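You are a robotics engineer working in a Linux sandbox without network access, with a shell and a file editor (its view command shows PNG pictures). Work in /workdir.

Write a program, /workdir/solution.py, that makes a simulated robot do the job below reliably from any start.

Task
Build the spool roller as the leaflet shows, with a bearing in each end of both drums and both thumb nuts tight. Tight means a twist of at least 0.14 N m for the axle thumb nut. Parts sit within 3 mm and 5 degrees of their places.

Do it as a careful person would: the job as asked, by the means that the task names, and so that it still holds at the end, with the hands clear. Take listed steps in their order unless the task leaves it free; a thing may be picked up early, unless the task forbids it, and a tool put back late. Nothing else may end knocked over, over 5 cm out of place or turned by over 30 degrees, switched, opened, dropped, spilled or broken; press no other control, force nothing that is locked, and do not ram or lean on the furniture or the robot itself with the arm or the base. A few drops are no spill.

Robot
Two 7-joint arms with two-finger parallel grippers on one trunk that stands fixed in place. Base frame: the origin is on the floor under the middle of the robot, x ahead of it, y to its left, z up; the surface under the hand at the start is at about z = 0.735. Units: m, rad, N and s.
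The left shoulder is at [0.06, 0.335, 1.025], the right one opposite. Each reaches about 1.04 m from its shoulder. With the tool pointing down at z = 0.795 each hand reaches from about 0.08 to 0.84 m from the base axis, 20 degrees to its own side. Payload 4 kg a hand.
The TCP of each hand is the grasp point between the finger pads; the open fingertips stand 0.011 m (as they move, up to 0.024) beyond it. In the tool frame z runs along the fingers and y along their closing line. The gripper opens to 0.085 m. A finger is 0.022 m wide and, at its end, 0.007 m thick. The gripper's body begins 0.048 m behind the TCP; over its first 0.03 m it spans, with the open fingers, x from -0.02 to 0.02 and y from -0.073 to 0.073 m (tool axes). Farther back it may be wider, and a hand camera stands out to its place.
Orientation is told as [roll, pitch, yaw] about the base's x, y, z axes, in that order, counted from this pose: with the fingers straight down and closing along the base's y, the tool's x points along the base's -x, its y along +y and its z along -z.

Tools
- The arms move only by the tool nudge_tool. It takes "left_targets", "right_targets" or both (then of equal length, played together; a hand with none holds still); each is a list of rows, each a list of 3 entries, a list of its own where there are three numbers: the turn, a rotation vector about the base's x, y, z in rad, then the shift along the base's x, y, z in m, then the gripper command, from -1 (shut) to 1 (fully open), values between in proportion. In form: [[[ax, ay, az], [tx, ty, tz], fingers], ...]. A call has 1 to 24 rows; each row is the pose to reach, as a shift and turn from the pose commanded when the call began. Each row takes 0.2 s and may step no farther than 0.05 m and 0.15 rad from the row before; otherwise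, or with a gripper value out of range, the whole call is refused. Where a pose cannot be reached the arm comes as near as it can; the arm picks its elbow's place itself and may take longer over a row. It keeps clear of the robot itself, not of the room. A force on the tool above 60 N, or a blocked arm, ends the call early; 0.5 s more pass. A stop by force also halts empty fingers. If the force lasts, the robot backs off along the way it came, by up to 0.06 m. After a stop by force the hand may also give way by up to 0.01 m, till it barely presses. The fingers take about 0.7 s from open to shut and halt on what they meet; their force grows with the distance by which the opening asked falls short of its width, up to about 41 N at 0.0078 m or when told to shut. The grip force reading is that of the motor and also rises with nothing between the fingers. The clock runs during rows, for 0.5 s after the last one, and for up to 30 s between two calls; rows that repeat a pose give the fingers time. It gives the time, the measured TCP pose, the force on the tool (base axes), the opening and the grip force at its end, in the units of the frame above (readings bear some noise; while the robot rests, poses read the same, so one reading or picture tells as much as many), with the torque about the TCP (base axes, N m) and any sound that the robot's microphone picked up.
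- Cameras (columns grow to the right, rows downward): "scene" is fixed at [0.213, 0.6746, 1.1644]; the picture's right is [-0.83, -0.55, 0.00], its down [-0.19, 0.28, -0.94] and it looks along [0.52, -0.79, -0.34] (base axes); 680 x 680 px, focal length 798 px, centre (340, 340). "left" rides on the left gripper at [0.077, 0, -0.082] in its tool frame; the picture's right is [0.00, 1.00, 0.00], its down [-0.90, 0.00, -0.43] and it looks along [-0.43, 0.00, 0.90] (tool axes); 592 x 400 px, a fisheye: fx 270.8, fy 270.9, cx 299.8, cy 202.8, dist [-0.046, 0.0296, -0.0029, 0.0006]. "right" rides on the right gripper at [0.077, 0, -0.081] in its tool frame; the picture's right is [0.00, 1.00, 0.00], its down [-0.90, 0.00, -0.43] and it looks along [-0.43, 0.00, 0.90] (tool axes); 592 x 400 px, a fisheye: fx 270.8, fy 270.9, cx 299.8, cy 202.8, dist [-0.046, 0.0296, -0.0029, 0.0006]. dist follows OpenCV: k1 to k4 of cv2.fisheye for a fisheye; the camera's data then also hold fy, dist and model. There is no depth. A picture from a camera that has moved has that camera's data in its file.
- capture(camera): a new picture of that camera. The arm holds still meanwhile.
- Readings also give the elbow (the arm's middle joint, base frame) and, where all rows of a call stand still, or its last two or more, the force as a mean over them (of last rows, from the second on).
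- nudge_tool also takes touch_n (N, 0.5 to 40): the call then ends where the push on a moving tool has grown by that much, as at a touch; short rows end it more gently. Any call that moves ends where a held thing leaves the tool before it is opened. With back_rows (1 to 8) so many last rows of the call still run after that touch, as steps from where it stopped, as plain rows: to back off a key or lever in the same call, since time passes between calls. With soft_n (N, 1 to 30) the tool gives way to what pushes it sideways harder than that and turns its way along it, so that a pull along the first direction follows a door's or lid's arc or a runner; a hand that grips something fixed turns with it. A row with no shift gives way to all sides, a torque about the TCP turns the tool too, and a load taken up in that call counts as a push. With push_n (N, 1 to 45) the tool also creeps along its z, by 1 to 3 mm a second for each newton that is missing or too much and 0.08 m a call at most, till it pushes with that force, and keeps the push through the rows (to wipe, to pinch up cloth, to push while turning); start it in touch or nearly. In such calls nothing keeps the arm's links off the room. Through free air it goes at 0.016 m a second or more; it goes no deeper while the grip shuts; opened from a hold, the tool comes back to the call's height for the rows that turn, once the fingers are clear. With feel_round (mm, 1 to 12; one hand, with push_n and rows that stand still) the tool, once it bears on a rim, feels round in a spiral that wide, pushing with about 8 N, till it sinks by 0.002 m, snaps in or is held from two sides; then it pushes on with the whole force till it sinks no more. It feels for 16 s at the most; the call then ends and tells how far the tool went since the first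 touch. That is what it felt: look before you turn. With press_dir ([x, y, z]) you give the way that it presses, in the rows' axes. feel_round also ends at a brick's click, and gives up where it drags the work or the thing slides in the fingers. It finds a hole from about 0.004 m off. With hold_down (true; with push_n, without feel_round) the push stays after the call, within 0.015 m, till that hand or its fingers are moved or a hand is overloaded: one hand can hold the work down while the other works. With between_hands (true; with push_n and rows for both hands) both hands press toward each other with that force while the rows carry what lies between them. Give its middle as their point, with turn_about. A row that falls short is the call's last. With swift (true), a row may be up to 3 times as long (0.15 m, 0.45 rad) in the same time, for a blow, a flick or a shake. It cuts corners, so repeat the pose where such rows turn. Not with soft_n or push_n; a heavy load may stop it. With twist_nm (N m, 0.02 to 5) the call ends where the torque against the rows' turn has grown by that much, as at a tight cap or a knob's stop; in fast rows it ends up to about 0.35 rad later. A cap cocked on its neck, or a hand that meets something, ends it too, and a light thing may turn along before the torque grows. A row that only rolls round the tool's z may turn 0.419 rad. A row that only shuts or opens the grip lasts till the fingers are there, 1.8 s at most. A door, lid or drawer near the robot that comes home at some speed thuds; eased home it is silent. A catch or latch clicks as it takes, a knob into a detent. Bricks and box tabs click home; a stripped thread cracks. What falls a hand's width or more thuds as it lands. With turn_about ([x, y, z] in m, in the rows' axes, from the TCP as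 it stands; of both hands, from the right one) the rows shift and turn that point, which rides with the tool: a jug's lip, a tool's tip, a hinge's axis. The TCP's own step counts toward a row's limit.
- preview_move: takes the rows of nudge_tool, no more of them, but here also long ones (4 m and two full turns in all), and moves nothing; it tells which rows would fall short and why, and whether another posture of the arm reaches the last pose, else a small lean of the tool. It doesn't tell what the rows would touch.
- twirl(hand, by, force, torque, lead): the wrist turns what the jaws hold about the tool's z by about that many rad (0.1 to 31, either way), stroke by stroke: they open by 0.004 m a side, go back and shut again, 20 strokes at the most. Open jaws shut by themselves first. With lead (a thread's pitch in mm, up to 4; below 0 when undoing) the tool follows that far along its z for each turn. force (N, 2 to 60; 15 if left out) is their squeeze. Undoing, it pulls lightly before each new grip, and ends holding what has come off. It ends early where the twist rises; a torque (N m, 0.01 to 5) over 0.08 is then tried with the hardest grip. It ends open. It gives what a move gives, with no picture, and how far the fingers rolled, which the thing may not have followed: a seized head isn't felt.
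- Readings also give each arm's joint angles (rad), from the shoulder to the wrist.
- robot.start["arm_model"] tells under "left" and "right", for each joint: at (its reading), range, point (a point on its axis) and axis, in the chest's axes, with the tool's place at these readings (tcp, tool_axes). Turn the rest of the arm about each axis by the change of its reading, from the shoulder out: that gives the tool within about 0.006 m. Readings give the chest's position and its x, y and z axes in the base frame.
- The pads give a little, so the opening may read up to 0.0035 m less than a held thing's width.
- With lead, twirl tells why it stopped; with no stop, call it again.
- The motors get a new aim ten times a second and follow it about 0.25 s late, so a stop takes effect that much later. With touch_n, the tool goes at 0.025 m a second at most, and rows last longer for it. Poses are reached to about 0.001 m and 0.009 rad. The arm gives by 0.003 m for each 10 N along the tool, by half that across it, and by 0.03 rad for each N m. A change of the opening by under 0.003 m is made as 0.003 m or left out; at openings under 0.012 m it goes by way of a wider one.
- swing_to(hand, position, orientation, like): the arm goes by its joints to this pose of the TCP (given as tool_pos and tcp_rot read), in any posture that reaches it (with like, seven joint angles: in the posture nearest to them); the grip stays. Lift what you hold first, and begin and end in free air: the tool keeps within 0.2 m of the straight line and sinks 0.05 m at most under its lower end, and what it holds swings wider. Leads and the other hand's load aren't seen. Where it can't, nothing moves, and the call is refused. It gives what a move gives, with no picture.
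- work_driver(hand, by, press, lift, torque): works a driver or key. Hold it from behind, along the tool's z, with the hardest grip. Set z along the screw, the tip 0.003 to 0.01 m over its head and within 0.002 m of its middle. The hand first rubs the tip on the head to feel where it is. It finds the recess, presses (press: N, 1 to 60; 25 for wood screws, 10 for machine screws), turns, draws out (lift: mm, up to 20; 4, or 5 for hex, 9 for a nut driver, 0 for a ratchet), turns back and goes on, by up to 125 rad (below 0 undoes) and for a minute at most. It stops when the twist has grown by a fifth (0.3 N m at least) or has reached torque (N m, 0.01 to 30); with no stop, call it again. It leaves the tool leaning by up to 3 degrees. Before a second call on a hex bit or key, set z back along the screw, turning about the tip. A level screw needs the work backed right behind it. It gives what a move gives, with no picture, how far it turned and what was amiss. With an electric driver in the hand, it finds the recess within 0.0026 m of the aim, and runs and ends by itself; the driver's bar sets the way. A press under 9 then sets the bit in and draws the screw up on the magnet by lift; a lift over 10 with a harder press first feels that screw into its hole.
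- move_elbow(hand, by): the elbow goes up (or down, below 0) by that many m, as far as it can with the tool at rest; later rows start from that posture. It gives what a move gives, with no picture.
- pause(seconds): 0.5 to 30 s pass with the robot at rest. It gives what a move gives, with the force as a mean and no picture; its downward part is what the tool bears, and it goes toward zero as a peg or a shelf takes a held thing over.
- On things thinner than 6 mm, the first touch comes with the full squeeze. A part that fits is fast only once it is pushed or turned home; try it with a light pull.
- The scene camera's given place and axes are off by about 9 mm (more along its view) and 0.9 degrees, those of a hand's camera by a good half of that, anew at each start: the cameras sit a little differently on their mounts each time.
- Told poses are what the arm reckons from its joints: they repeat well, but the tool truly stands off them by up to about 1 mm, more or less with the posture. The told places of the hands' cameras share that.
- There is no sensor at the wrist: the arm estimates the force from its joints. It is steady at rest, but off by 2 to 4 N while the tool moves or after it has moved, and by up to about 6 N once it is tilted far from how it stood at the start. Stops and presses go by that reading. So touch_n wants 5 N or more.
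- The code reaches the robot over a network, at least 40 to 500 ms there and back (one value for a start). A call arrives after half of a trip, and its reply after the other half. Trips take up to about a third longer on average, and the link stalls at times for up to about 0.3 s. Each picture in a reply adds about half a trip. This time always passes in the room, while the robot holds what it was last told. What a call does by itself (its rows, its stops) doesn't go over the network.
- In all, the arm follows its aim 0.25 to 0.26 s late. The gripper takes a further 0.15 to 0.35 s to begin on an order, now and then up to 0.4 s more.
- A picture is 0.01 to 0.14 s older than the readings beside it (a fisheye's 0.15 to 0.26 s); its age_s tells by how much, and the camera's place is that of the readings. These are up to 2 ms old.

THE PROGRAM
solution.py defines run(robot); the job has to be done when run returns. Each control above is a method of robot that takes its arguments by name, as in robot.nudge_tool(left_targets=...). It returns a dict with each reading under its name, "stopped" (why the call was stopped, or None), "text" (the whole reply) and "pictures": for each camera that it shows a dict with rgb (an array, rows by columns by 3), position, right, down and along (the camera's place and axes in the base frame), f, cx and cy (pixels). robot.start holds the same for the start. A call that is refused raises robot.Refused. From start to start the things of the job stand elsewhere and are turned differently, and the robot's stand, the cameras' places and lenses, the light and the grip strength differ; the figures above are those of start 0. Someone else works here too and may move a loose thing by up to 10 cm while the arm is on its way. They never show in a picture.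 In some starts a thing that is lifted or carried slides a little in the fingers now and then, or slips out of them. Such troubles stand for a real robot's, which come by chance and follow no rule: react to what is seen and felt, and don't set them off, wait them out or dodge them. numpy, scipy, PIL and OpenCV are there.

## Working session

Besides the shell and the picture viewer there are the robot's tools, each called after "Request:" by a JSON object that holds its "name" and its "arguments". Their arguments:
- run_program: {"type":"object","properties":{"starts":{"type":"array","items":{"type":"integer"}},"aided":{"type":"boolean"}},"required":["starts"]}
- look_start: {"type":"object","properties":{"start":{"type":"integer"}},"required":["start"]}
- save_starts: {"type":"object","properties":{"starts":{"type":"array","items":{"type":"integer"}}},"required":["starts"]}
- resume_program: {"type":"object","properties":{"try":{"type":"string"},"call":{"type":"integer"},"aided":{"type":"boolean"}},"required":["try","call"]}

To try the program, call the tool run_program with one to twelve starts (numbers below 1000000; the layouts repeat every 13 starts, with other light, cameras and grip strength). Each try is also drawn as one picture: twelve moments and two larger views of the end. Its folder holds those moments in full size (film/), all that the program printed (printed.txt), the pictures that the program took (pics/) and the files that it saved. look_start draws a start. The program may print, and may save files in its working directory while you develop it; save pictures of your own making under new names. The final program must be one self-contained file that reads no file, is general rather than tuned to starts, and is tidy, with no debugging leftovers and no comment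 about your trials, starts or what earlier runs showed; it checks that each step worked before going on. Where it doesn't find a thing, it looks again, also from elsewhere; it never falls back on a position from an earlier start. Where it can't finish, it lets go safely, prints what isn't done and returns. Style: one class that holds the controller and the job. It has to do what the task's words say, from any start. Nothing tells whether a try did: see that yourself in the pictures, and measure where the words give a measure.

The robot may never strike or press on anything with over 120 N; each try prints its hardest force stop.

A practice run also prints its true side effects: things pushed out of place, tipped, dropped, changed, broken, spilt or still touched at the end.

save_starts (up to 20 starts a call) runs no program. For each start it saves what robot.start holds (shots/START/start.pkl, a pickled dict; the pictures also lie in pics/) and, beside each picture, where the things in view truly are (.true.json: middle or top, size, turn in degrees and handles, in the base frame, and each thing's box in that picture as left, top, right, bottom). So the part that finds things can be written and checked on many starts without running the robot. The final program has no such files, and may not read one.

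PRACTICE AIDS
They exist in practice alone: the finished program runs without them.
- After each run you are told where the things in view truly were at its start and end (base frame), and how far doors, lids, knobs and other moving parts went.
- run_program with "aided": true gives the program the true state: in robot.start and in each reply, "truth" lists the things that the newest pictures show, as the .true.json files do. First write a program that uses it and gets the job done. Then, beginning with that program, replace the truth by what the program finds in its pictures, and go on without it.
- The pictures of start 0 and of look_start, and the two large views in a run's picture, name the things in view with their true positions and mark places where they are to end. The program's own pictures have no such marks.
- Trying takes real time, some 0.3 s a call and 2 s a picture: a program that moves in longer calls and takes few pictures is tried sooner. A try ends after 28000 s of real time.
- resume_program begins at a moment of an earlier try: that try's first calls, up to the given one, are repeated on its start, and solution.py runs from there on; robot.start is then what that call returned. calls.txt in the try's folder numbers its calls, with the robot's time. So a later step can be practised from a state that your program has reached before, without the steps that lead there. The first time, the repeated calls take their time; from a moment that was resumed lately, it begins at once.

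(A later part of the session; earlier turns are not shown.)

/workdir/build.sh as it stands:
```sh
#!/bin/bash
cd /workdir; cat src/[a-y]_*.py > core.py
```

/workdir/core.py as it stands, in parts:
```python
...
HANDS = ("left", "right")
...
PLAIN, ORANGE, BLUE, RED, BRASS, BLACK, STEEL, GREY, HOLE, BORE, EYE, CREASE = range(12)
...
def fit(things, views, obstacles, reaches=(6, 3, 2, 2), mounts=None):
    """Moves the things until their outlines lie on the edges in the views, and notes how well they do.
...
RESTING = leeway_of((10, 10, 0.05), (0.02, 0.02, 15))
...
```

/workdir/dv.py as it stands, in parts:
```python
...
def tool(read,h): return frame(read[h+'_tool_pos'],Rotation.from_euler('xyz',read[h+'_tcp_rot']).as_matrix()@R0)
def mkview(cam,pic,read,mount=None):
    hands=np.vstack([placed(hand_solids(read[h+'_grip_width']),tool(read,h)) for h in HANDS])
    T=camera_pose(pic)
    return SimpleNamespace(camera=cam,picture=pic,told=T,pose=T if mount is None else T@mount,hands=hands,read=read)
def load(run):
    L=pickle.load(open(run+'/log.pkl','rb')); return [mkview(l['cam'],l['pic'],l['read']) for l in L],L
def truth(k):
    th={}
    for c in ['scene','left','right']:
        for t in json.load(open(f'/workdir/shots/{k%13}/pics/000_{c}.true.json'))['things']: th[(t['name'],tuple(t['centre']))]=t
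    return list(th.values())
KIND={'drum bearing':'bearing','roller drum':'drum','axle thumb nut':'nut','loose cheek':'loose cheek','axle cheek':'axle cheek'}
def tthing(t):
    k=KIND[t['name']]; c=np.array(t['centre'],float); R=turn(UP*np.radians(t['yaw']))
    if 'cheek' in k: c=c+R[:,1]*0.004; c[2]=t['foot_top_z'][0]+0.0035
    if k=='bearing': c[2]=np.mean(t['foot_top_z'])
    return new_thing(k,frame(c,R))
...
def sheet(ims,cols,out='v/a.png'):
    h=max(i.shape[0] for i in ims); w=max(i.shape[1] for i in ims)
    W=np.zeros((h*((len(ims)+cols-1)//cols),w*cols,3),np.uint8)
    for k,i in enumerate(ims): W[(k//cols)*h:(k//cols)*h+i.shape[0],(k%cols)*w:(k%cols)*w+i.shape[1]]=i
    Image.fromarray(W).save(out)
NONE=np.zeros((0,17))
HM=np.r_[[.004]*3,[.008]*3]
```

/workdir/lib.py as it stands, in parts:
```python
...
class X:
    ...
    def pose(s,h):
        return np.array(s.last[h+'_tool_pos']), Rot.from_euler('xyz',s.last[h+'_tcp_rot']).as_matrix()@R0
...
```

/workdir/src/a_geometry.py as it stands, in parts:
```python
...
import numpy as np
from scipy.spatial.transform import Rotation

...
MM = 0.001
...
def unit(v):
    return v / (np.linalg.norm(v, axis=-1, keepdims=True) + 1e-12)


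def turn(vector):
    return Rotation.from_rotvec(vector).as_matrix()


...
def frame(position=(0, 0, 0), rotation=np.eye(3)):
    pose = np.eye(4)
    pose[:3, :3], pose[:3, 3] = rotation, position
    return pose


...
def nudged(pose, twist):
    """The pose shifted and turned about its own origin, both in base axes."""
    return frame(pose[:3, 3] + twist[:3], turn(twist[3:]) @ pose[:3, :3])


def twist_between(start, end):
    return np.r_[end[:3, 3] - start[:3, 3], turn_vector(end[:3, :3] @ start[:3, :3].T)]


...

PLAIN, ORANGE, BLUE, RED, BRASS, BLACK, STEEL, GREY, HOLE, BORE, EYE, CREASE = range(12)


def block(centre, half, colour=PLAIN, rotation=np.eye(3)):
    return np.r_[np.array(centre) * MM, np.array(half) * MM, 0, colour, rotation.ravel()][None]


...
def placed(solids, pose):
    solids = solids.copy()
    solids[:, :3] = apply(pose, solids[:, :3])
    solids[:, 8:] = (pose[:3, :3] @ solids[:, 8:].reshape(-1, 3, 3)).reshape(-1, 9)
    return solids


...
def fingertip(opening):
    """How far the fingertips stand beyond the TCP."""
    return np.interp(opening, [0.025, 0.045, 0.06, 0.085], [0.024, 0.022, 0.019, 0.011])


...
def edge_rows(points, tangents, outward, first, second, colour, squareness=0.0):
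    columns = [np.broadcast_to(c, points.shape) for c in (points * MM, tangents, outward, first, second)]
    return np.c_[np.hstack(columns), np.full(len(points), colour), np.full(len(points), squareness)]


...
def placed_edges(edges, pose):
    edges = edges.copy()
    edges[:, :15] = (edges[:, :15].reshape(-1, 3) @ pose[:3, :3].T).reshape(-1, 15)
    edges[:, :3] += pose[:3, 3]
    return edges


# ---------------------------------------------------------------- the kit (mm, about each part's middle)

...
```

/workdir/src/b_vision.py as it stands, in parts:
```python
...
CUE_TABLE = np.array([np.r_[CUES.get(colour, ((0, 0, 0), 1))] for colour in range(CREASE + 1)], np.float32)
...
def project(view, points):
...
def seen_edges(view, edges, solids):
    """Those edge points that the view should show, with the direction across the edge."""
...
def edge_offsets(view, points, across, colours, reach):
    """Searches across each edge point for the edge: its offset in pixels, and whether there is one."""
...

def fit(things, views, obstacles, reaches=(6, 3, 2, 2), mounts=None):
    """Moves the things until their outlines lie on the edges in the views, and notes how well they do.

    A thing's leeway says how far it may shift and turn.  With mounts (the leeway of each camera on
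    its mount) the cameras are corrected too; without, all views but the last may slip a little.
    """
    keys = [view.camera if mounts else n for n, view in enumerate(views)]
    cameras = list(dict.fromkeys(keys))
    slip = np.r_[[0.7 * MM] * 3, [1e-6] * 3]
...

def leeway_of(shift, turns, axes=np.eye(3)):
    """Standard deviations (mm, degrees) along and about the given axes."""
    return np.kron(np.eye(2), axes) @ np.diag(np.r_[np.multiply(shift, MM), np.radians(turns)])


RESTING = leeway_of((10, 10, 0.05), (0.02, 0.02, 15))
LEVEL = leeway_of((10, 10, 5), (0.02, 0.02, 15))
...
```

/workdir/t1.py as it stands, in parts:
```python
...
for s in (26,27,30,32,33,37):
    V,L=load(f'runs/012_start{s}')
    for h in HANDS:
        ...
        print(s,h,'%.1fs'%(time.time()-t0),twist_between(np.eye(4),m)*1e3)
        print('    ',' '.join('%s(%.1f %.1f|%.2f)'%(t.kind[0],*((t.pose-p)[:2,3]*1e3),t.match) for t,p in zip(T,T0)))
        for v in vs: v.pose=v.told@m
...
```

View /workdir/v/a.png

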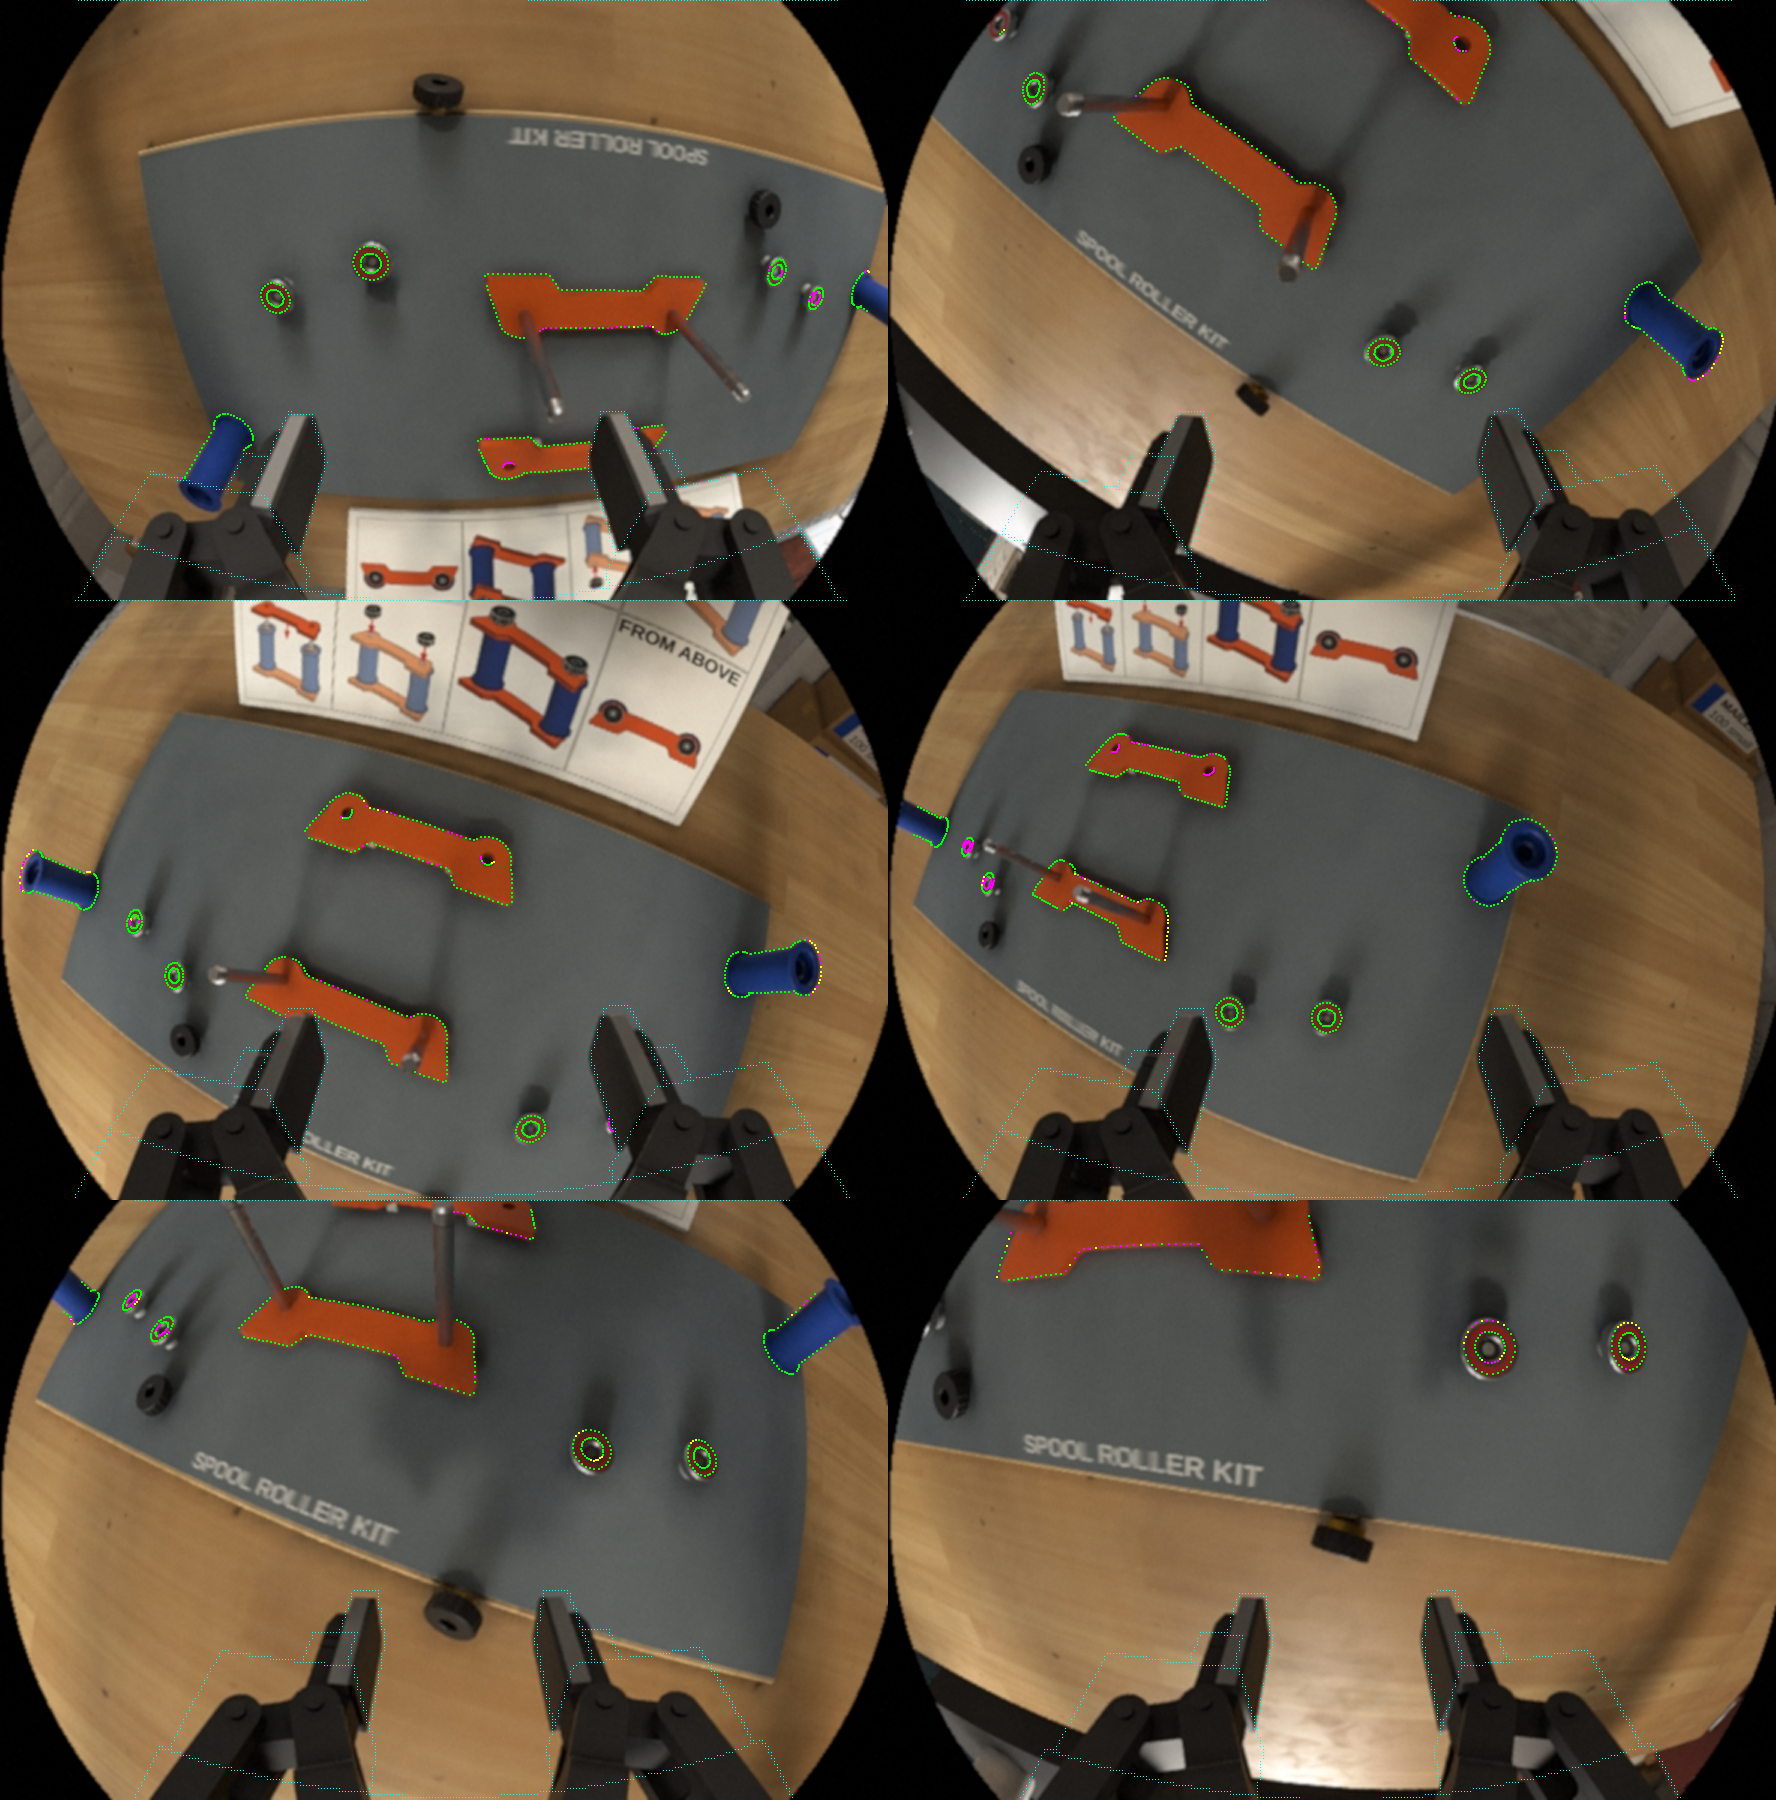

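```bash
cd /workdir; cat > t2.py <<'E'
from dv import *
from scipy.optimize import least_squares
import copy
def collect(v,T):
    solids=np.vstack([v.hands]+[placed(t.solids,t.pose) for t in T]); out=[]
    for n,t in enumerate(T):
        P,A,C=seen_edges(v,placed_edges(t.edges,t.pose),solids)
        if len(P)<6: continue
        o,f,px=edge_offsets(v,P,A,C,3)
        E=project(v,P+A*(o*px)[:,None]); N=unit(project(v,P+A*px[:,None])-project(v,P))
        tang=np.cross(A,unit(P-v.pose[:3,3])); Tn=unit(project(v,P+tang*px[:,None])-project(v,P)); N2=np.c_[-Tn[:,1],Tn[:,0]]; N2*=np.sign((N2*N).sum(1))[:,None]
        out.append(np.c_[P,E,N2,C,np.full(len(P),n)][f])
    return np.vstack(out)
for s in (26,27,32,33):
    V,L=load(f'runs/012_start{s}')
    for h in HANDS:
        vs=[v for v in V if v.camera==h]
        tt=[t for t in truth(s) if t['name'] in KIND and 'nut' not in t['name'] and 'drum' != t['name'][-4:]]
        T=[tthing(t) for t in tt]
        for t in T: t.leeway=RESTING*1e-3
        m=fit(T,vs,NONE,(20,12,8,5,3,2,2),{h:HM*3})[h]
        for v in vs: v.pose=v.told@m
        D=[collect(v,T) for v in vs]
        def res(x,lens,perview):
            r=[]
            for i,(v,d) in enumerate(zip(vs,D)):
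                pic=dict(v.picture)
                if lens: pic['f']*=1+x[6]*.01; pic['fy']*=1+x[6]*.01; pic['cx']+=x[7]; pic['cy']+=x[8]; pic['dist']=pic['dist']+np.array([x[9]*.01,0,0,0])
                w=SimpleNamespace(picture=pic,pose=v.pose@frame(x[:3]*1e-3,turn(x[3:6]*1e-3)))
                if perview: w.pose=nudged(w.pose,x[12+6*i:18+6*i]*1e-3)
                r.append(((project(w,d[:,:3])-d[:,3:5])*d[:,5:7]).sum(1)+np.where(d[:,7]==RED,x[10],x[11]))
            return np.concatenate(r+[x*1e-3,x[12:]*np.tile([1,1,1,.5,.5,.5],len(vs))[:len(x)-12]*0.5])
        print(s,h,twist_between(np.eye(4),m)*1e3)
        for lens,pv in((0,0),(1,0),(0,1),(1,1)):
            r=least_squares(res,np.zeros(12+6*len(vs)*pv),args=(lens,pv),loss='cauchy',f_scale=.5,max_nfev=15)
            print('   lens',lens,'perview',pv,'mad %.3f'%np.median(np.abs(r.fun)),np.round(r.x[:12],2))
        if s==26: print(np.round(r.x[12:].reshape(-1,6),1))
E
python t2.py
```

```text
26 left [ 1.8432 -1.3417  3.9198  8.203   3.4839  4.4002]
   lens 0 perview 0 mad 0.408 [ 0.05  0.14 -0.13  0.37 -0.23  0.21 -0.    0.    0.    0.    0.03  0.28]
   lens 1 perview 0 mad 0.420 [ 0.75 -0.47  1.47  2.38  0.06 -0.   -0.38  0.92 -1.1  -0.45  0.04  0.29]
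   lens 0 perview 1 mad 0.225 [ 0.28 -0.09 -0.15  0.3  -1.05  0.77  0.    0.   -0.    0.   -0.02  0.27]
   lens 1 perview 1 mad 0.223 [ 0.14 -0.04  0.25  0.08  1.99  1.08 -0.22  0.56  0.07  0.24 -0.02  0.27]
[[-0.6 -0.5 -0.1 -7.7 -1.2 -1.2]
 [-0.6 -0.   0.5 -6.1 -3.5 -2. ]
 [-0.  -0.3  0.2 -0.8 -1.4 -0.1]
 [-1.   1.1 -0.6 -3.5 -0.1 -0.4]
 [ 0.  -0.4  0.2 -0.4  0.9  0.9]
 [-0.  -0.3 -0.2 -0.4 -0.3 -0. ]
 [-0.3 -0.1 -0.2 -0.4  0.1 -0.1]
 [-0.1  0.   0.1 -0.6 -0.5  0.3]
 [-0.4 -0.1  0.1  0.1  1.5  2.2]
 [-0.2  0.9 -0.3 -4.  -0.1  0.1]]
26 right [ -1.0631 -12.5259   0.3597  -4.7527  -0.0802   3.4071]
   lens 0 perview 0 mad 0.404 [-0.12  0.43 -0.1   1.63  0.22 -0.12 -0.    0.   -0.    0.    0.1   0.47]
   lens 1 perview 0 mad 0.412 [ 0.05  0.73 -1.14  2.95  0.02 -0.12  0.35  0.2  -0.03  0.08  0.11  0.46]
   lens 0 perview 1 mad 0.217 [ 0.24  1.27  0.18  4.85 -1.4  -0.69 -0.   -0.   -0.    0.    0.07  0.44]
   lens 1 perview 1 mad 0.213 [ 0.43  1.32  0.99  3.84 -5.52 -1.16 -0.46 -0.84  0.2   0.42  0.07  0.45]
[[ 0.5 -1.6  0.4 -3.6 -1.6 -1.7]
 [-0.2 -1.6  0.6 -0.3  0.2  0.5]
 [ 0.4 -0.8  0.5  0.4  1.7 -1.6]
 [ 0.1 -0.6  0.   1.2 -4.1 -1.5]
 [ 0.5 -0.2 -0.1 -0.1 -0.1 -0.5]
 [ 0.3 -0.4 -0.6 -0.2 -0.5  0.3]
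 [-0.1  0.  -0.7 -1.4 -1.6  0.5]
 [ 0.3  0.4 -0.1 -1.8 -1.1  0.1]
 [ 0.3  0.5 -0.2 -2.6  0.5 -0.4]
 [ 0.7  0.4  0.8 -0.1 -0.6 -0.2]]
27 left [ 0.7007 -5.2227  4.4135 -4.3003 -1.5631 -6.9773]
   lens 0 perview 0 mad 0.270 [ 0.02  0.15 -0.02  0.54 -0.02  0.1  -0.   -0.   -0.   -0.   -0.01  0.19]
   lens 1 perview 0 mad 0.264 [ 0.19 -0.04  0.21  1.13  3.32  0.23  0.04  1.05 -0.33 -0.25  0.    0.19]
   lens 0 perview 1 mad 0.206 [ 0.03  0.58 -0.02  2.32 -0.09 -0.42 -0.   -0.   -0.   -0.   -0.03  0.2 ]
   lens 1 perview 1 mad 0.205 [ 0.01  0.57  0.32  2.7   1.63 -0.3  -0.18  0.41 -0.12  0.13 -0.03  0.2 ]
27 right [  4.2394   2.4569  -1.6012  -4.9202 -11.7806   8.1751]
   lens 0 perview 0 mad 0.376 [ 0.06  0.23 -0.02  0.91 -0.36 -0.54  0.    0.    0.   -0.    0.03  0.34]
   lens 1 perview 0 mad 0.367 [ 0.02  0.34  0.57 -6.8   1.66 -1.39 -0.28  0.42  2.08  0.08  0.05  0.35]
   lens 0 perview 1 mad 0.213 [ 0.38  0.4  -0.01  1.32 -1.07  0.92  0.   -0.   -0.   -0.   -0.02  0.37]
   lens 1 perview 1 mad 0.212 [ 0.42  0.42  1.1   1.18 -1.18  0.89 -0.52  0.04  0.08  0.32 -0.02  0.37]
32 left [ 1.6998  1.9131 -2.08    7.6906 -0.8917  5.3274]
   lens 0 perview 0 mad 0.300 [-0.02  0.38 -0.16  1.27 -0.09 -0.07 -0.    0.    0.    0.    0.1   0.3 ]
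   lens 1 perview 0 mad 0.292 [ 0.04  0.12  0.25  6.21  4.03 -0.23 -0.19  1.11 -1.51  0.13  0.09  0.3 ]
   lens 0 perview 1 mad 0.211 [ 0.27  0.61  0.11  3.36 -1.12  1.15  0.   -0.   -0.   -0.   -0.    0.28]
   lens 1 perview 1 mad 0.209 [ 0.08  0.58  1.3   4.64  2.07  1.31 -0.6   0.65 -0.39  0.46 -0.01  0.28]
32 right [ -3.7794  -0.2235 -14.4295  12.9129  -2.6981 -10.2379]
   lens 0 perview 0 mad 0.252 [-0.11  0.14 -0.12  0.31  0.32 -0.05 -0.    0.    0.   -0.    0.05  0.27]
   lens 1 perview 0 mad 0.250 [-0.01 -0.27  1.64 -1.37  2.06  0.12 -0.68  0.5   0.02  0.13  0.04  0.31]
   lens 0 perview 1 mad 0.177 [ 0.01 -0.01  0.09 -0.24 -0.38  0.61 -0.   -0.    0.   -0.    0.04  0.28]
   lens 1 perview 1 mad 0.177 [ 0.02 -0.15  1.77  0.32 -0.94  0.55 -0.73 -0.17 -0.19  0.35  0.04  0.28]
33 left [ 0.5735 -0.3703 -8.3366 -4.3779 -1.1572  7.6864]
   lens 0 perview 0 mad 0.419 [-0.03  0.29 -0.18  0.83  0.06  0.59  0.   -0.   -0.   -0.    0.24  0.42]
   lens 1 perview 0 mad 0.408 [ 0.16  0.5  -0.83  1.09 13.17  1.46  0.27  3.59  0.15 -0.1   0.25  0.43]
   lens 0 perview 1 mad 0.217 [ 0.13  3.44  0.56 13.05 -0.25 -1.98  0.   -0.    0.    0.    0.1   0.46]
   lens 1 perview 1 mad 0.211 [ 0.04  3.73  1.63 14.91  0.98 -2.05 -0.49  0.19 -0.36  0.41  0.09  0.46]
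33 right [-1.6077 -3.9461  9.0906 -4.3977  9.3031 -2.9663]
   lens 0 perview 0 mad 0.308 [-0.05  0.12 -0.01  0.46  0.08 -0.12  0.    0.   -0.   -0.   -0.    0.2 ]
   lens 1 perview 0 mad 0.305 [-0.1  -0.03  0.8  -2.62  1.54 -0.23 -0.24  0.26  0.62 -0.12  0.01  0.21]
   lens 0 perview 1 mad 0.182 [ 0.13  0.34 -0.08  1.45 -0.83  0.43 -0.    0.    0.    0.   -0.04  0.22]
   lens 1 perview 1 mad 0.183 [ 0.17  0.31  0.36  1.29 -2.9   0.31 -0.26 -0.53 -0.01  0.19 -0.04  0.22]
```

```bash
cd /workdir; python - <<'E'
import re
s=open('src/b_vision.py').read()
a=s.index('def fit('); b=s.index('def leeway_of')
s=s[:a]+'''def edge_pulls(view, edges, solids, reach):
    """For the edges found: their points, the pixels that a metre of shift is worth, their offsets.

    Also, by colour, how many edge points the view should show and how many it does show in place.
    """
    points, across, colours = seen_edges(view, edges, solids)
    if len(points) < 6:
        return np.zeros((0, 3)), np.zeros((0, 3)), np.zeros(0), np.zeros((2, len(CUE_TABLE)))
    offsets, found, pixel = edge_offsets(view, points, across, colours, reach)
    in_place = found / (1 + (offsets / 1.3) ** 4)
    counts = [np.bincount(colours, weights, len(CUE_TABLE)) for weights in (None, in_place)]
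    return points[found], (across / pixel[:, None])[found], offsets[found], np.array(counts)


def fit(things, views, obstacles, reaches=(6, 3, 2, 2), mount=None):
    """Moves the things until their outlines lie on the edges in the views, and notes how well they do.

    A thing's leeway says how far it may shift and turn; all views but the last may slip a little.
    Given the leeway of the camera on its mount, this corrects the camera too and returns that.
    """
    slips = [SLIP] * (len(views) - 1) + [SLIP * (1e-3 if mount is None else 1)]
    leeways = [thing.leeway for thing in things] + slips + [SLIP * 1e-3 if mount is None else mount]
    stiffness = block_diag(*[np.linalg.inv(leeway @ leeway.T) for leeway in leeways])
    state = np.zeros((len(leeways), 6))
    starts = [thing.pose for thing in things]
    for reach in reaches:
        solids = np.vstack([obstacles] + [placed(thing.solids, thing.pose) for thing in things])
        counts = np.zeros((len(things), len(views), 2, len(CUE_TABLE)))
        rows, offsets = [], []
        for v, view in enumerate(views):
            mounted = view.pose @ nudged(np.eye(4), state[-1])
            subjects = [(n, nudged(mounted, state[len(things) + v]), placed_edges(thing.edges, thing.pose),
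                         np.vstack([solids, view.hands])) for n, thing in enumerate(things)]
            if mount is not None and view.pads is not None:
                subjects.append((None, mounted, view.pads, NO_SOLIDS))
            for n, pose, edges, blockers in subjects:
                points, pull, offset, count = edge_pulls(SimpleNamespace(picture=view.picture, pose=pose), edges,
                                                         blockers, reach)
                row, lever = np.zeros((len(pull), len(leeways), 6)), np.cross(points - pose[:3, 3], pull)
                row[:, -1] = -np.c_[pull @ pose[:3, :3], lever @ pose[:3, :3]]
                if n is not None:
                    row[:, n] = np.c_[pull, np.cross(points - things[n].pose[:3, 3], pull)]
                    row[:, len(things) + v] = -np.c_[pull, lever]
                    counts[n, v] = count
                rows.append(row.reshape(len(pull), state.size))
                offsets.append(offset)
        rows, offsets = np.vstack(rows), np.concatenate(offsets)
        step = np.zeros(state.size)
        for softness in (reach / 2, reach / 3, reach / 4):
            weighted = rows.T / (1 + ((offsets - rows @ step) / softness) ** 2)
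            step = np.linalg.solve(weighted @ rows + stiffness, weighted @ offsets - stiffness @ state.ravel())
        state += step.reshape(-1, 6)
        for thing, start, twist, count in zip(things, starts, state, counts):
            thing.pose, thing.expected, thing.matched = nudged(start, twist), count[:, 0], count[:, 1]
            thing.match = thing.matched.sum() / (thing.expected.sum() + 5)
    return nudged(np.eye(4), state[-1])


'''+s[b:]
s=s.replace('RESTING = ','SLIP = leeway_of((0.5, 0.5, 0.5), (0.12, 0.12, 0.12))\nRESTING = ')
open('src/b_vision.py','w').write(s)
s=open('src/a_geometry.py').read()
s=s.replace('from scipy.spatial','from scipy.linalg import block_diag\nfrom scipy.spatial')
s=s.replace('''def block(centre''','''NO_SOLIDS = np.zeros((0, 17))


def block(centre''',1).replace('range(12)\n\n\nNO','range(12)\nNO')
s=s.replace('''# ---------------------------------------------------------------- the kit''','''def pad_edges(opening):
    """The edges of the finger pads that the hand's camera sees against the background."""
    gap, tip, (x, _, z) = opening / MM / 2, fingertip(opening) / MM, np.eye(3)
    edges = []
    for y in (np.array([0, 1.0, 0]), np.array([0, -1.0, 0])):
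        for start, way, steps, first, second in ((11 * x, y, np.arange(1.5, 6), x, z),
                                                 (0 * x, x, np.arange(-8, 9, 2), -y, z),
                                                 (-11 * x, z, np.arange(-32, -3, 3), -y, -x)):
            points = start + gap * y + tip * z + steps[:, None] * way
            edges.append(edge_rows(points, way, first + second, first, second, CREASE))
    return np.vstack(edges)


# ---------------------------------------------------------------- the kit''')
open('src/a_geometry.py','w').write(s)
s=open('dv.py').read()
s=s.replace("hands=hands,read=read)","hands=hands,read=read,pads=None if cam=='scene' else placed_edges(pad_edges(read[cam+'_grip_width']),tool(read,cam)))").replace("HM=np.r_[[.004]*3,[.008]*3]","HM=np.diag(np.r_[[.005]*3,[.008]*3])")
open('dv.py','w').write(s)
E
./build.sh; cat > t3.py <<'E'
from dv import *
acc={}; ims=[]; M={}
for s in (26,27,30,32,33,37):
    V,L=load(f'runs/012_start{s}')
    for h in HANDS:
        vs=[v for v in V if v.camera==h]
        pads=[v.pads for v in vs]
        for v in vs: v.pads=None
        tt=[t for t in truth(s) if t['name'] in KIND and 'nut' not in t['name']]
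        T=[tthing(t) for t in tt]; T0=[t.pose.copy() for t in T]
        m=fit(T,vs,NONE,(20,12,8,5,3,2,2),HM); M[s,h]=m
        for v,p in zip(vs,pads): v.pose=v.told@m; v.pads=p
        print(s,h,twist_between(np.eye(4),m)*1e3,' '.join('%s(%.1f %.1f|%.2f)'%(t.kind[0],*((t.pose-p)[:2,3]*1e3),t.match) for t,p in zip(T,T0)))
        for v in (vs[0],vs[3],vs[-1]):
            P,A,C=seen_edges(v,v.pads,NONE); o,f,px=edge_offsets(v,P,A,C,5); o=np.where(f,o*px*1e3,np.nan)
            if len(o)==48: print('      w',v.read[h+'_grip_width'],np.round([np.nanmedian(o[a:b]) for a,b in((0,5),(24,29),(5,14),(29,38),(14,24),(38,48))],2))
        if h=='left':
            v=vs[-1]; im=cv2.resize(v.picture['rgb'],None,fx=4,fy=4,interpolation=cv2.INTER_CUBIC)
            for uv in project(v,v.pads[:,:3]): x,y=((uv+.5)*4-.5).round().astype(int); im[y-1:y+1,x-1:x+1]=(0,255,0)
            ims.append(im[900:1500,800:1600])
sheet(ims,2); pickle.dump(M,open('mounts.pkl','wb'))
E
python t3.py
```

```text
26 left [ 1.446  -1.9822  3.1758  6.105   1.1124  2.6413] b(0.3 1.1|0.96) d(-0.1 2.3|0.95) b(0.2 1.4|0.97) b(1.0 0.7|0.96) d(1.3 0.5|0.97) b(1.1 0.7|0.90) l(0.7 1.3|0.86) a(0.6 0.8|0.92)
      w 0.0853 [-2.37 -2.08 -0.63 -0.24 -0.32 -0.05]
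      w 0.0853 [  nan   nan -0.75 -0.1  -0.43  0.5 ]
      w 0.0505 [-2.11 -1.94 -0.47  0.21 -0.55  0.32]
26 right [ -1.8897 -11.4884   0.5467  -3.1251  -1.5508  -1.0851] b(-2.0 1.1|0.70) d(-3.2 2.3|0.88) b(-2.2 1.3|0.50) b(-0.9 1.0|0.98) d(-0.4 1.1|0.91) b(-0.6 1.0|0.99) l(-1.8 1.5|0.78) a(-1.6 1.2|0.91)
      w 0.0853 [-1.5  -1.19 -0.75  0.76 -1.15  0.3 ]
      w 0.0853 [-2.09 -2.35 -0.43  0.46 -0.55  0.59]
      w 0.0505 [-2.11 -2.25  0.42 -0.23  0.28 -0.15]
27 left [ 0.5294 -5.1691  3.6609 -4.2598 -1.814  -6.381 ] b(0.2 0.5|0.96) d(0.4 0.7|0.94) b(0.4 0.7|0.98) b(-0.1 -0.3|0.96) d(-0.1 -1.6|0.97) b(-0.1 -0.4|0.91) l(0.4 0.0|0.87) a(0.1 -0.0|0.97)
      w 0.0851 [-2.23 -2.21 -0.85  0.12 -0.68  0.27]
      w 0.0851 [-1.99 -1.85 -0.08 -0.43 -0.12 -0.48]
      w 0.0505 [-2.03 -2.12  0.31 -0.38  0.27 -0.37]
27 right [  4.7592   1.528   -2.293   -6.6519 -11.8667   6.1137] b(0.0 0.2|0.80) d(-0.1 1.2|0.92) b(-0.1 0.6|0.53) b(1.0 -0.3|0.97) d(1.5 -0.9|0.95) b(1.2 -0.5|0.98) l(0.6 0.4|0.78) a(0.5 0.3|0.92)
      w 0.0851 [-2.28   nan -0.79  0.16 -0.68  0.76]
      w 0.0851 [-1.02 -1.27 -0.25 -0.26 -0.86 -0.62]
      w 0.0505 [-1.07 -1.28 -0.09  0.06 -0.58 -0.16]
30 left [-6.2914 -0.7943  3.7118 -1.1845  1.7341  1.7877] b(0.8 0.2|0.94) d(0.2 -1.3|0.94) b(0.8 -0.2|0.80) b(0.5 0.8|0.98) d(0.1 1.0|0.88) b(0.4 1.0|0.98) l(0.4 0.3|0.89) a(0.6 0.2|0.90)
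      w 0.0851 [  nan   nan -0.85 -0.18 -0.33  0.36]
      w 0.0851 [-1.99  1.19 -0.88 -0.13 -0.86 -0.19]
      w 0.0505 [-1.65 -1.72  0.04 -0.23 -0.01 -0.15]
30 right [ 0.8413 -1.328  -6.6317  5.4551 -4.8252 -8.7859] b(1.4 -1.4|0.97) d(1.3 -1.1|0.80) b(1.3 -1.4|0.98) b(1.9 -1.3|0.96) d(2.2 -0.5|0.95) b(2.1 -1.4|0.86) l(1.8 -0.9|0.88) a(1.7 -1.0|0.91)
      w 0.0851 [-2.38 -2.11  0.22 -0.04  0.35  0.1 ]
      w 0.0851 [ 1.61 -0.78 -0.62  0.75 -1.14  0.14]
      w 0.0505 [-1.12 -1.01 -0.94  1.46 -1.22  1.16]
32 left [ 1.7679  1.9128 -2.4117  6.9512 -1.3355  7.1813] b(-0.2 0.3|0.97) d(0.0 0.3|0.88) b(-0.1 0.4|0.94) b(-0.4 -0.4|0.92) d(-0.8 -1.5|0.97) b(-0.5 -0.6|0.81) l(-0.4 0.2|0.83) a(-0.4 0.0|0.96)
      w 0.0851 [-2.02 -1.94 -0.57  0.11 -0.49  0.21]
      w 0.0851 [-2.09 -1.99 -0.52 -0.44 -0.4  -0.44]
      w 0.0504 [-1.92 -1.87 -0.13 -0.27 -0.05 -0.29]
32 right [ -3.4213  -0.8847 -14.9515  10.0487  -2.7206 -12.3028] b(-0.3 -0.2|0.70) d(-0.4 0.6|0.94) b(-0.5 -0.1|0.33) b(0.5 -0.6|0.99) d(0.8 -1.1|0.93) b(0.7 -0.7|0.98) l(0.0 0.1|0.81) a(0.1 -0.1|0.96)
      w 0.0851 [-2.15 -2.23 -0.01 -0.37  0.03 -0.12]
      w 0.0851 [-1.5  -1.79 -0.8   0.25 -1.15  0.07]
      w 0.0499 [-1.48 -1.62 -1.63  0.89 -1.79  0.91]
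33 left [ 0.2905  1.6226 -7.6841  4.5275 -0.94    5.9734] b(0.8 -0.0|0.99) d(0.7 0.3|0.87) b(0.9 -0.0|0.83) b(0.8 -0.2|0.84) d(-0.0 -1.2|0.93) b(0.6 -0.3|0.65) l(0.4 0.1|0.81) a(0.6 -0.1|0.90)
      w 0.0853 [-1.42 -1.48 -0.64  1.13 -0.87  0.79]
      w 0.0853 [-1.3  -1.44  0.58 -0.14  0.07 -0.55]
      w 0.0503 [-0.93 -1.81  0.59 -0.3   0.19 -0.49]
33 right [-0.8435 -4.2538  8.4757 -4.9901  8.4669 -3.8078] b(0.3 -0.2|0.89) d(0.3 0.4|0.95) b(0.2 -0.1|0.77) b(0.7 -0.8|0.97) d(0.9 -1.4|0.95) b(0.8 -0.9|0.98) l(0.5 -0.3|0.88) a(0.5 -0.4|0.95)
      w 0.0853 [-2.45   nan -0.1   0.02  0.07  0.51]
      w 0.0853 [-1.51 -1.55 -0.46  0.13 -0.86 -0.02]
      w 0.05 [-1.27 -1.09 -0.73  0.31 -1.01  0.04]
37 left [-2.2924  5.5875  9.3038 -0.5638  5.7476  9.4907] b(1.3 -0.7|0.98) d(1.6 0.1|0.83) b(1.3 -0.7|0.79) b(1.5 -1.0|0.87) d(1.9 -2.0|0.90) b(1.5 -1.2|0.70) l(1.4 -0.5|0.81) a(1.3 -0.8|0.93)
      w 0.0853 [-1.18 -1.05  0.9   0.17  0.2  -0.44]
      w 0.0853 [-1.24 -1.24  0.28  0.94 -0.36  0.34]
      w 0.0853 [-1.38 -1.24  0.22  0.94 -0.49  0.34]
37 right [ 3.0875  1.0649  1.719   1.6751  1.0763 -3.9791] b(-1.2 0.6|0.80) d(-1.1 2.1|0.93) b(-1.4 0.8|0.56) b(-0.7 -0.0|0.98) d(-0.1 0.2|0.95) b(-0.5 -0.2|0.98) l(-0.5 0.7|0.89) a(-0.9 0.7|0.95)
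      w 0.0853 [-1.07 -1.48 -0.65  0.22 -1.19 -0.  ]
      w 0.0853 [-2.35 -0.46 -0.7   0.37 -0.49  0.75]
      w 0.0853 [-0.8    nan -0.09 -0.68  0.32  0.04]/workdir/t3.py:16: RuntimeWarning: All-NaN slice encountered
  if len(o)==48: print('      w',v.read[h+'_grip_width'],np.round([np.nanmedian(o[a:b]) for a,b in((0,5),(24,29),(5,14),(29,38),(14,24),(38,48))],2))
```

View /workdir/v/a.png

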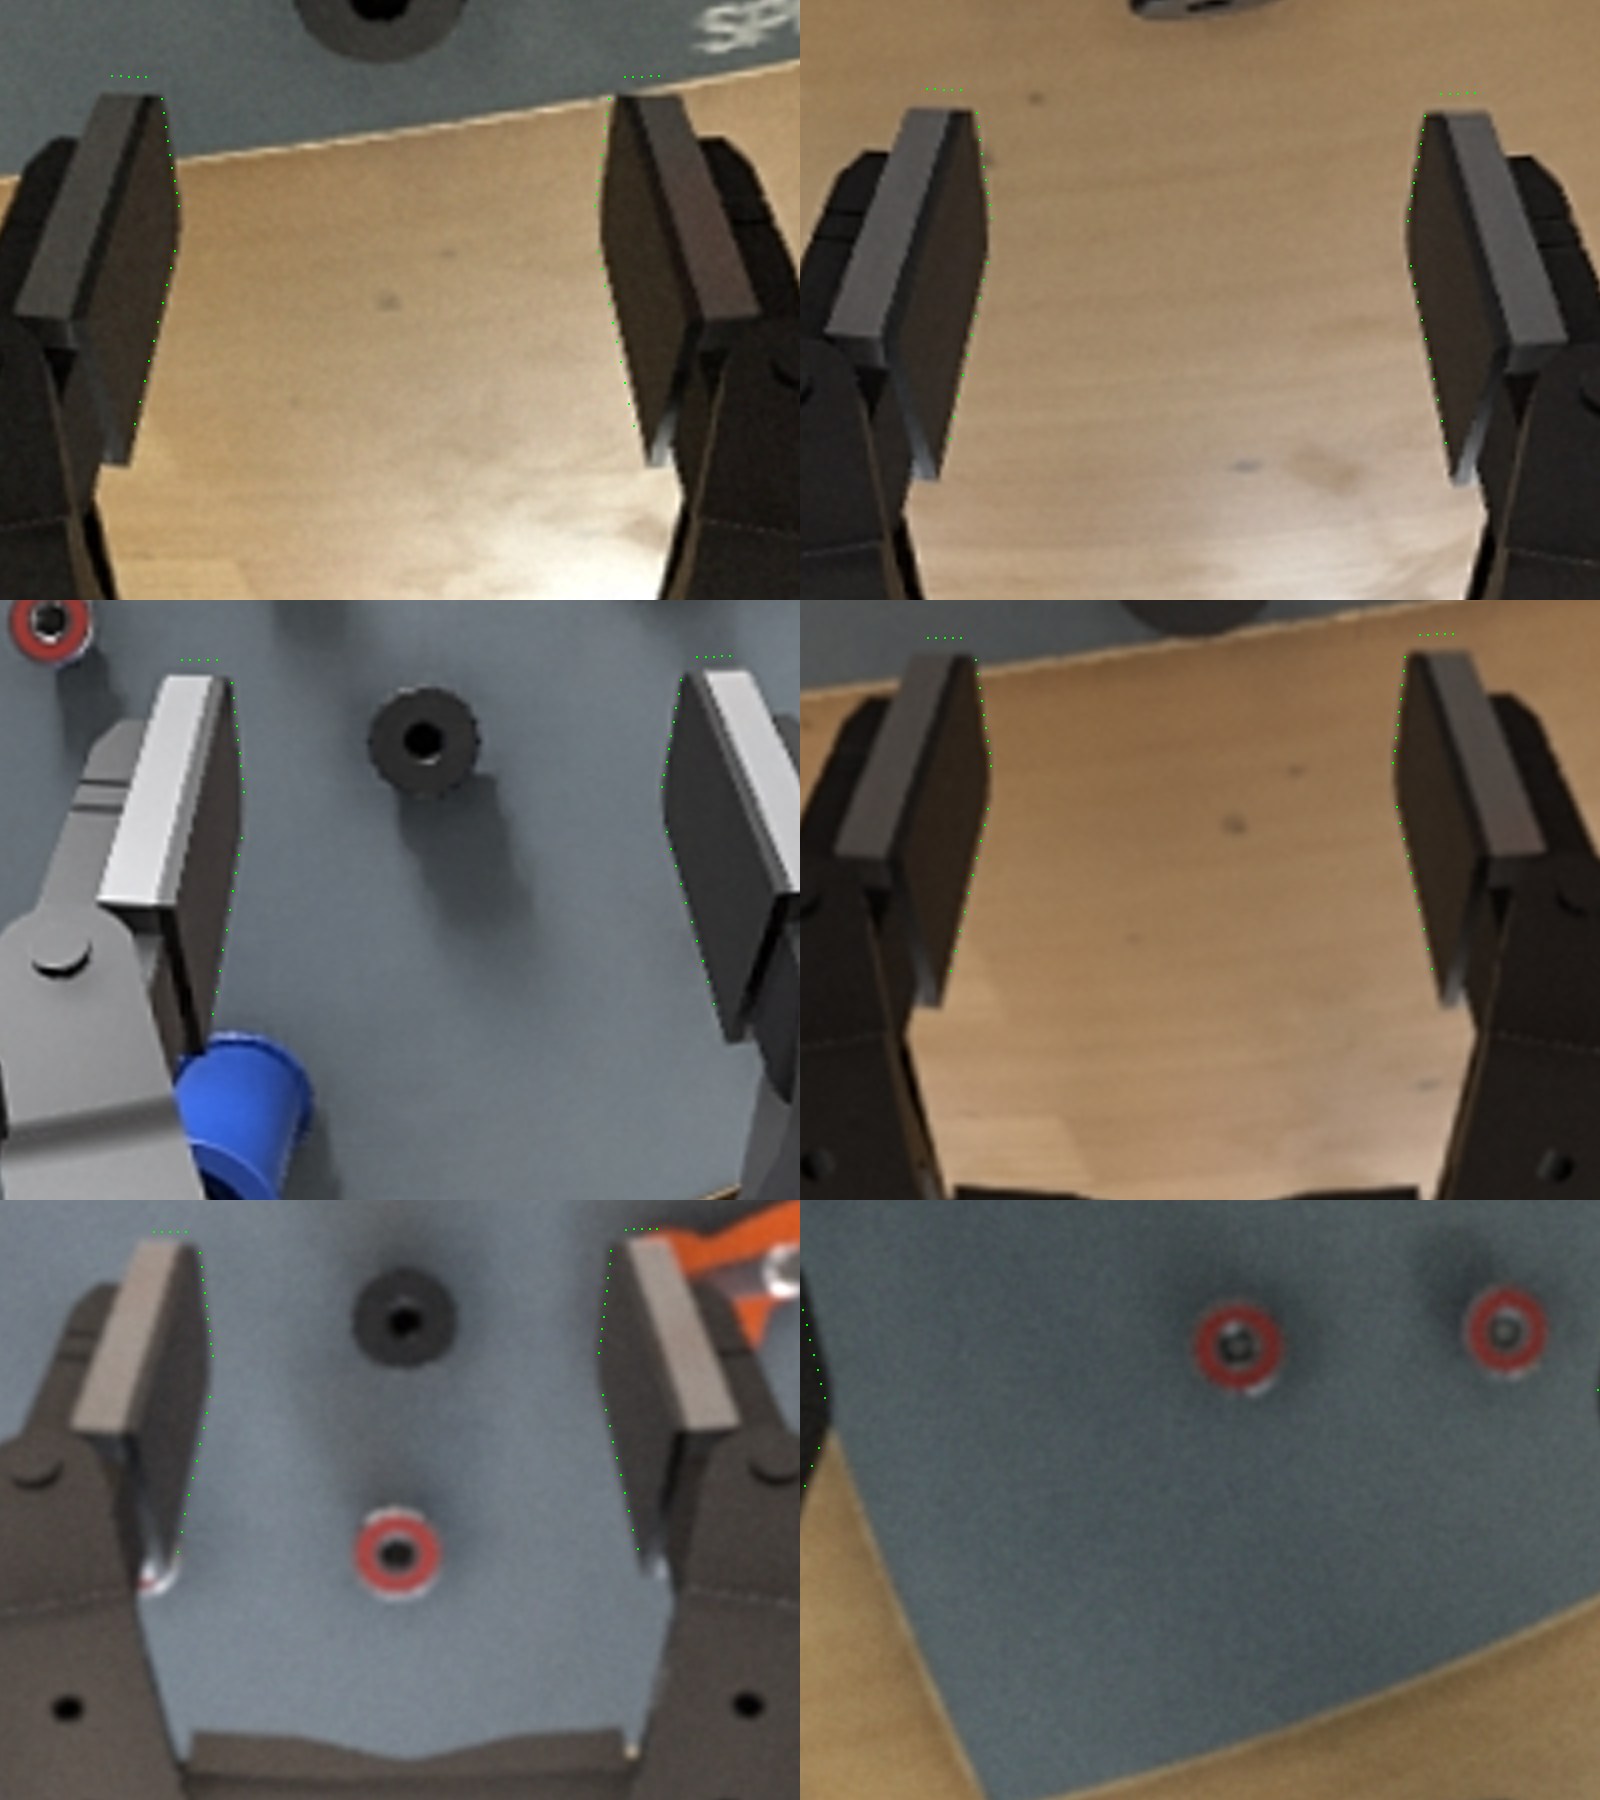

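```bash
cd /workdir; cat > t4.py <<'E'
from dv import *
for s,h in ((30,'right'),(32,'right'),(33,'left')):
    V,L=load(f'runs/012_start{s}')
    vs=[v for v in V if v.camera==h]
    ref=None
    for v in vs:
        rel=np.linalg.inv(tool(v.read,h))@v.told
        if ref is None: ref=rel; g0=None
        g=cv2.cvtColor(v.picture['rgb'],cv2.COLOR_RGB2GRAY)
        print(s,v.read[h+'_grip_width'],twist_between(ref,rel)*1e3,v.picture['age_s'],v.picture['position'])
    ims=[cv2.resize(v.picture['rgb'][250:400,130:470],None,fx=2,fy=2,interpolation=cv2.INTER_CUBIC) for v in vs[:6]]
    if s==30:
        for im in ims: im[:,::40]=255; im[::40]=255
        sheet(ims,2)
E
python t4.py
```

```text
30 0.0851 [0. 0. 0. 0. 0. 0.] 0.197 [ 0.5834 -0.1507  0.9666]
30 0.0851 [-0.2826  0.5803  0.1501 -1.6683 -0.9782 -1.5303] 0.215 [ 0.6346 -0.079   0.9663]
30 0.0851 [ 0.6197  1.1751  0.1977 -3.3047  0.8919 -0.7206] 0.216 [ 0.7194 -0.1019  0.9656]
30 0.0851 [ 1.4231  0.483  -0.1455 -2.4406  2.0472 -0.6245] 0.204 [ 0.7277 -0.1891  0.9663]
30 0.0851 [ 0.4361  0.9449  0.1858 -2.1691  1.498  -1.7293] 0.211 [ 0.7058 -0.1304  1.006 ]
30 0.0851 [ 0.6259  0.7911  0.2028 -2.3072  1.6353 -1.8168] 0.186 [ 0.7355 -0.2699  1.016 ]
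30 0.0505 [ 0.9645  1.0135  0.3637 -1.818   1.2332 -1.3519] 0.217 [ 0.8433 -0.2052  1.0061]
32 0.0851 [0. 0. 0. 0. 0. 0.] 0.216 [ 0.574  -0.0711  0.964 ]
32 0.0851 [-0.1294  0.484   0.1513 -0.4033 -2.2171 -1.8984] 0.207 [0.6245 0.001  0.9645]
32 0.0851 [ 0.7364  1.3947  0.25   -0.4397 -3.4654 -1.4495] 0.205 [ 0.7089 -0.0218  0.9639]
32 0.0851 [ 1.4578  0.4058  0.0208 -2.5371 -3.1456 -1.3706] 0.183 [ 0.7169 -0.1081  0.9645]
32 0.0851 [ 0.6329  1.1905  0.3642 -1.7882 -3.6322 -0.1954] 0.202 [ 0.6983 -0.0404  1.0042]
32 0.0851 [ 0.7919  1.1775  0.5171 -1.2521 -5.0284 -1.2753] 0.213 [ 0.6674 -0.1802  1.0139]
32 0.0504 [ 0.891   1.3874  0.4325 -1.7802 -3.6668 -0.5786] 0.194 [ 0.5263 -0.0502  1.0039]
32 0.0504 [ 0.8167  1.1812  0.3752 -2.8291 -3.3545 -0.8664] 0.191 [ 0.526  -0.0508  0.924 ]
32 0.0504 [ 0.5285  1.2675  0.4102 -1.9975 -4.8118 -1.0499] 0.197 [ 0.4318 -0.0672  0.8899]
32 0.0499 [ 1.2295  1.2636  0.0503 -1.9914 -3.6776 -1.877 ] 0.213 [ 0.5994 -0.0374  0.8979]
33 0.0853 [0. 0. 0. 0. 0. 0.] 0.19 [0.5733 0.1106 0.9673]
33 0.0853 [-0.3402 -0.4152  0.0297 -0.717  -0.4381  1.6504] 0.203 [0.6242 0.0386 0.9668]
33 0.0853 [ 0.141  -1.2984 -0.0751 -0.7029 -1.2823 -0.0149] 0.202 [0.7096 0.0609 0.9667]
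33 0.0853 [ 0.4369 -1.2067  0.0474  0.7923 -0.7555 -0.0637] 0.205 [0.7168 0.149  0.9666]
33 0.0853 [ 0.43   -1.0495  0.3143  1.1873 -0.7644  1.8105] 0.191 [0.6978 0.0801 1.0066]
33 0.0853 [ 0.2279 -1.106   0.2273  0.625  -0.7767  1.3851] 0.192 [0.6669 0.22   1.0169]
33 0.0503 [ 0.3209 -1.1189  0.0466  1.1528 -0.6904  1.2684] 0.179 [0.688  0.1342 1.007 ]
```

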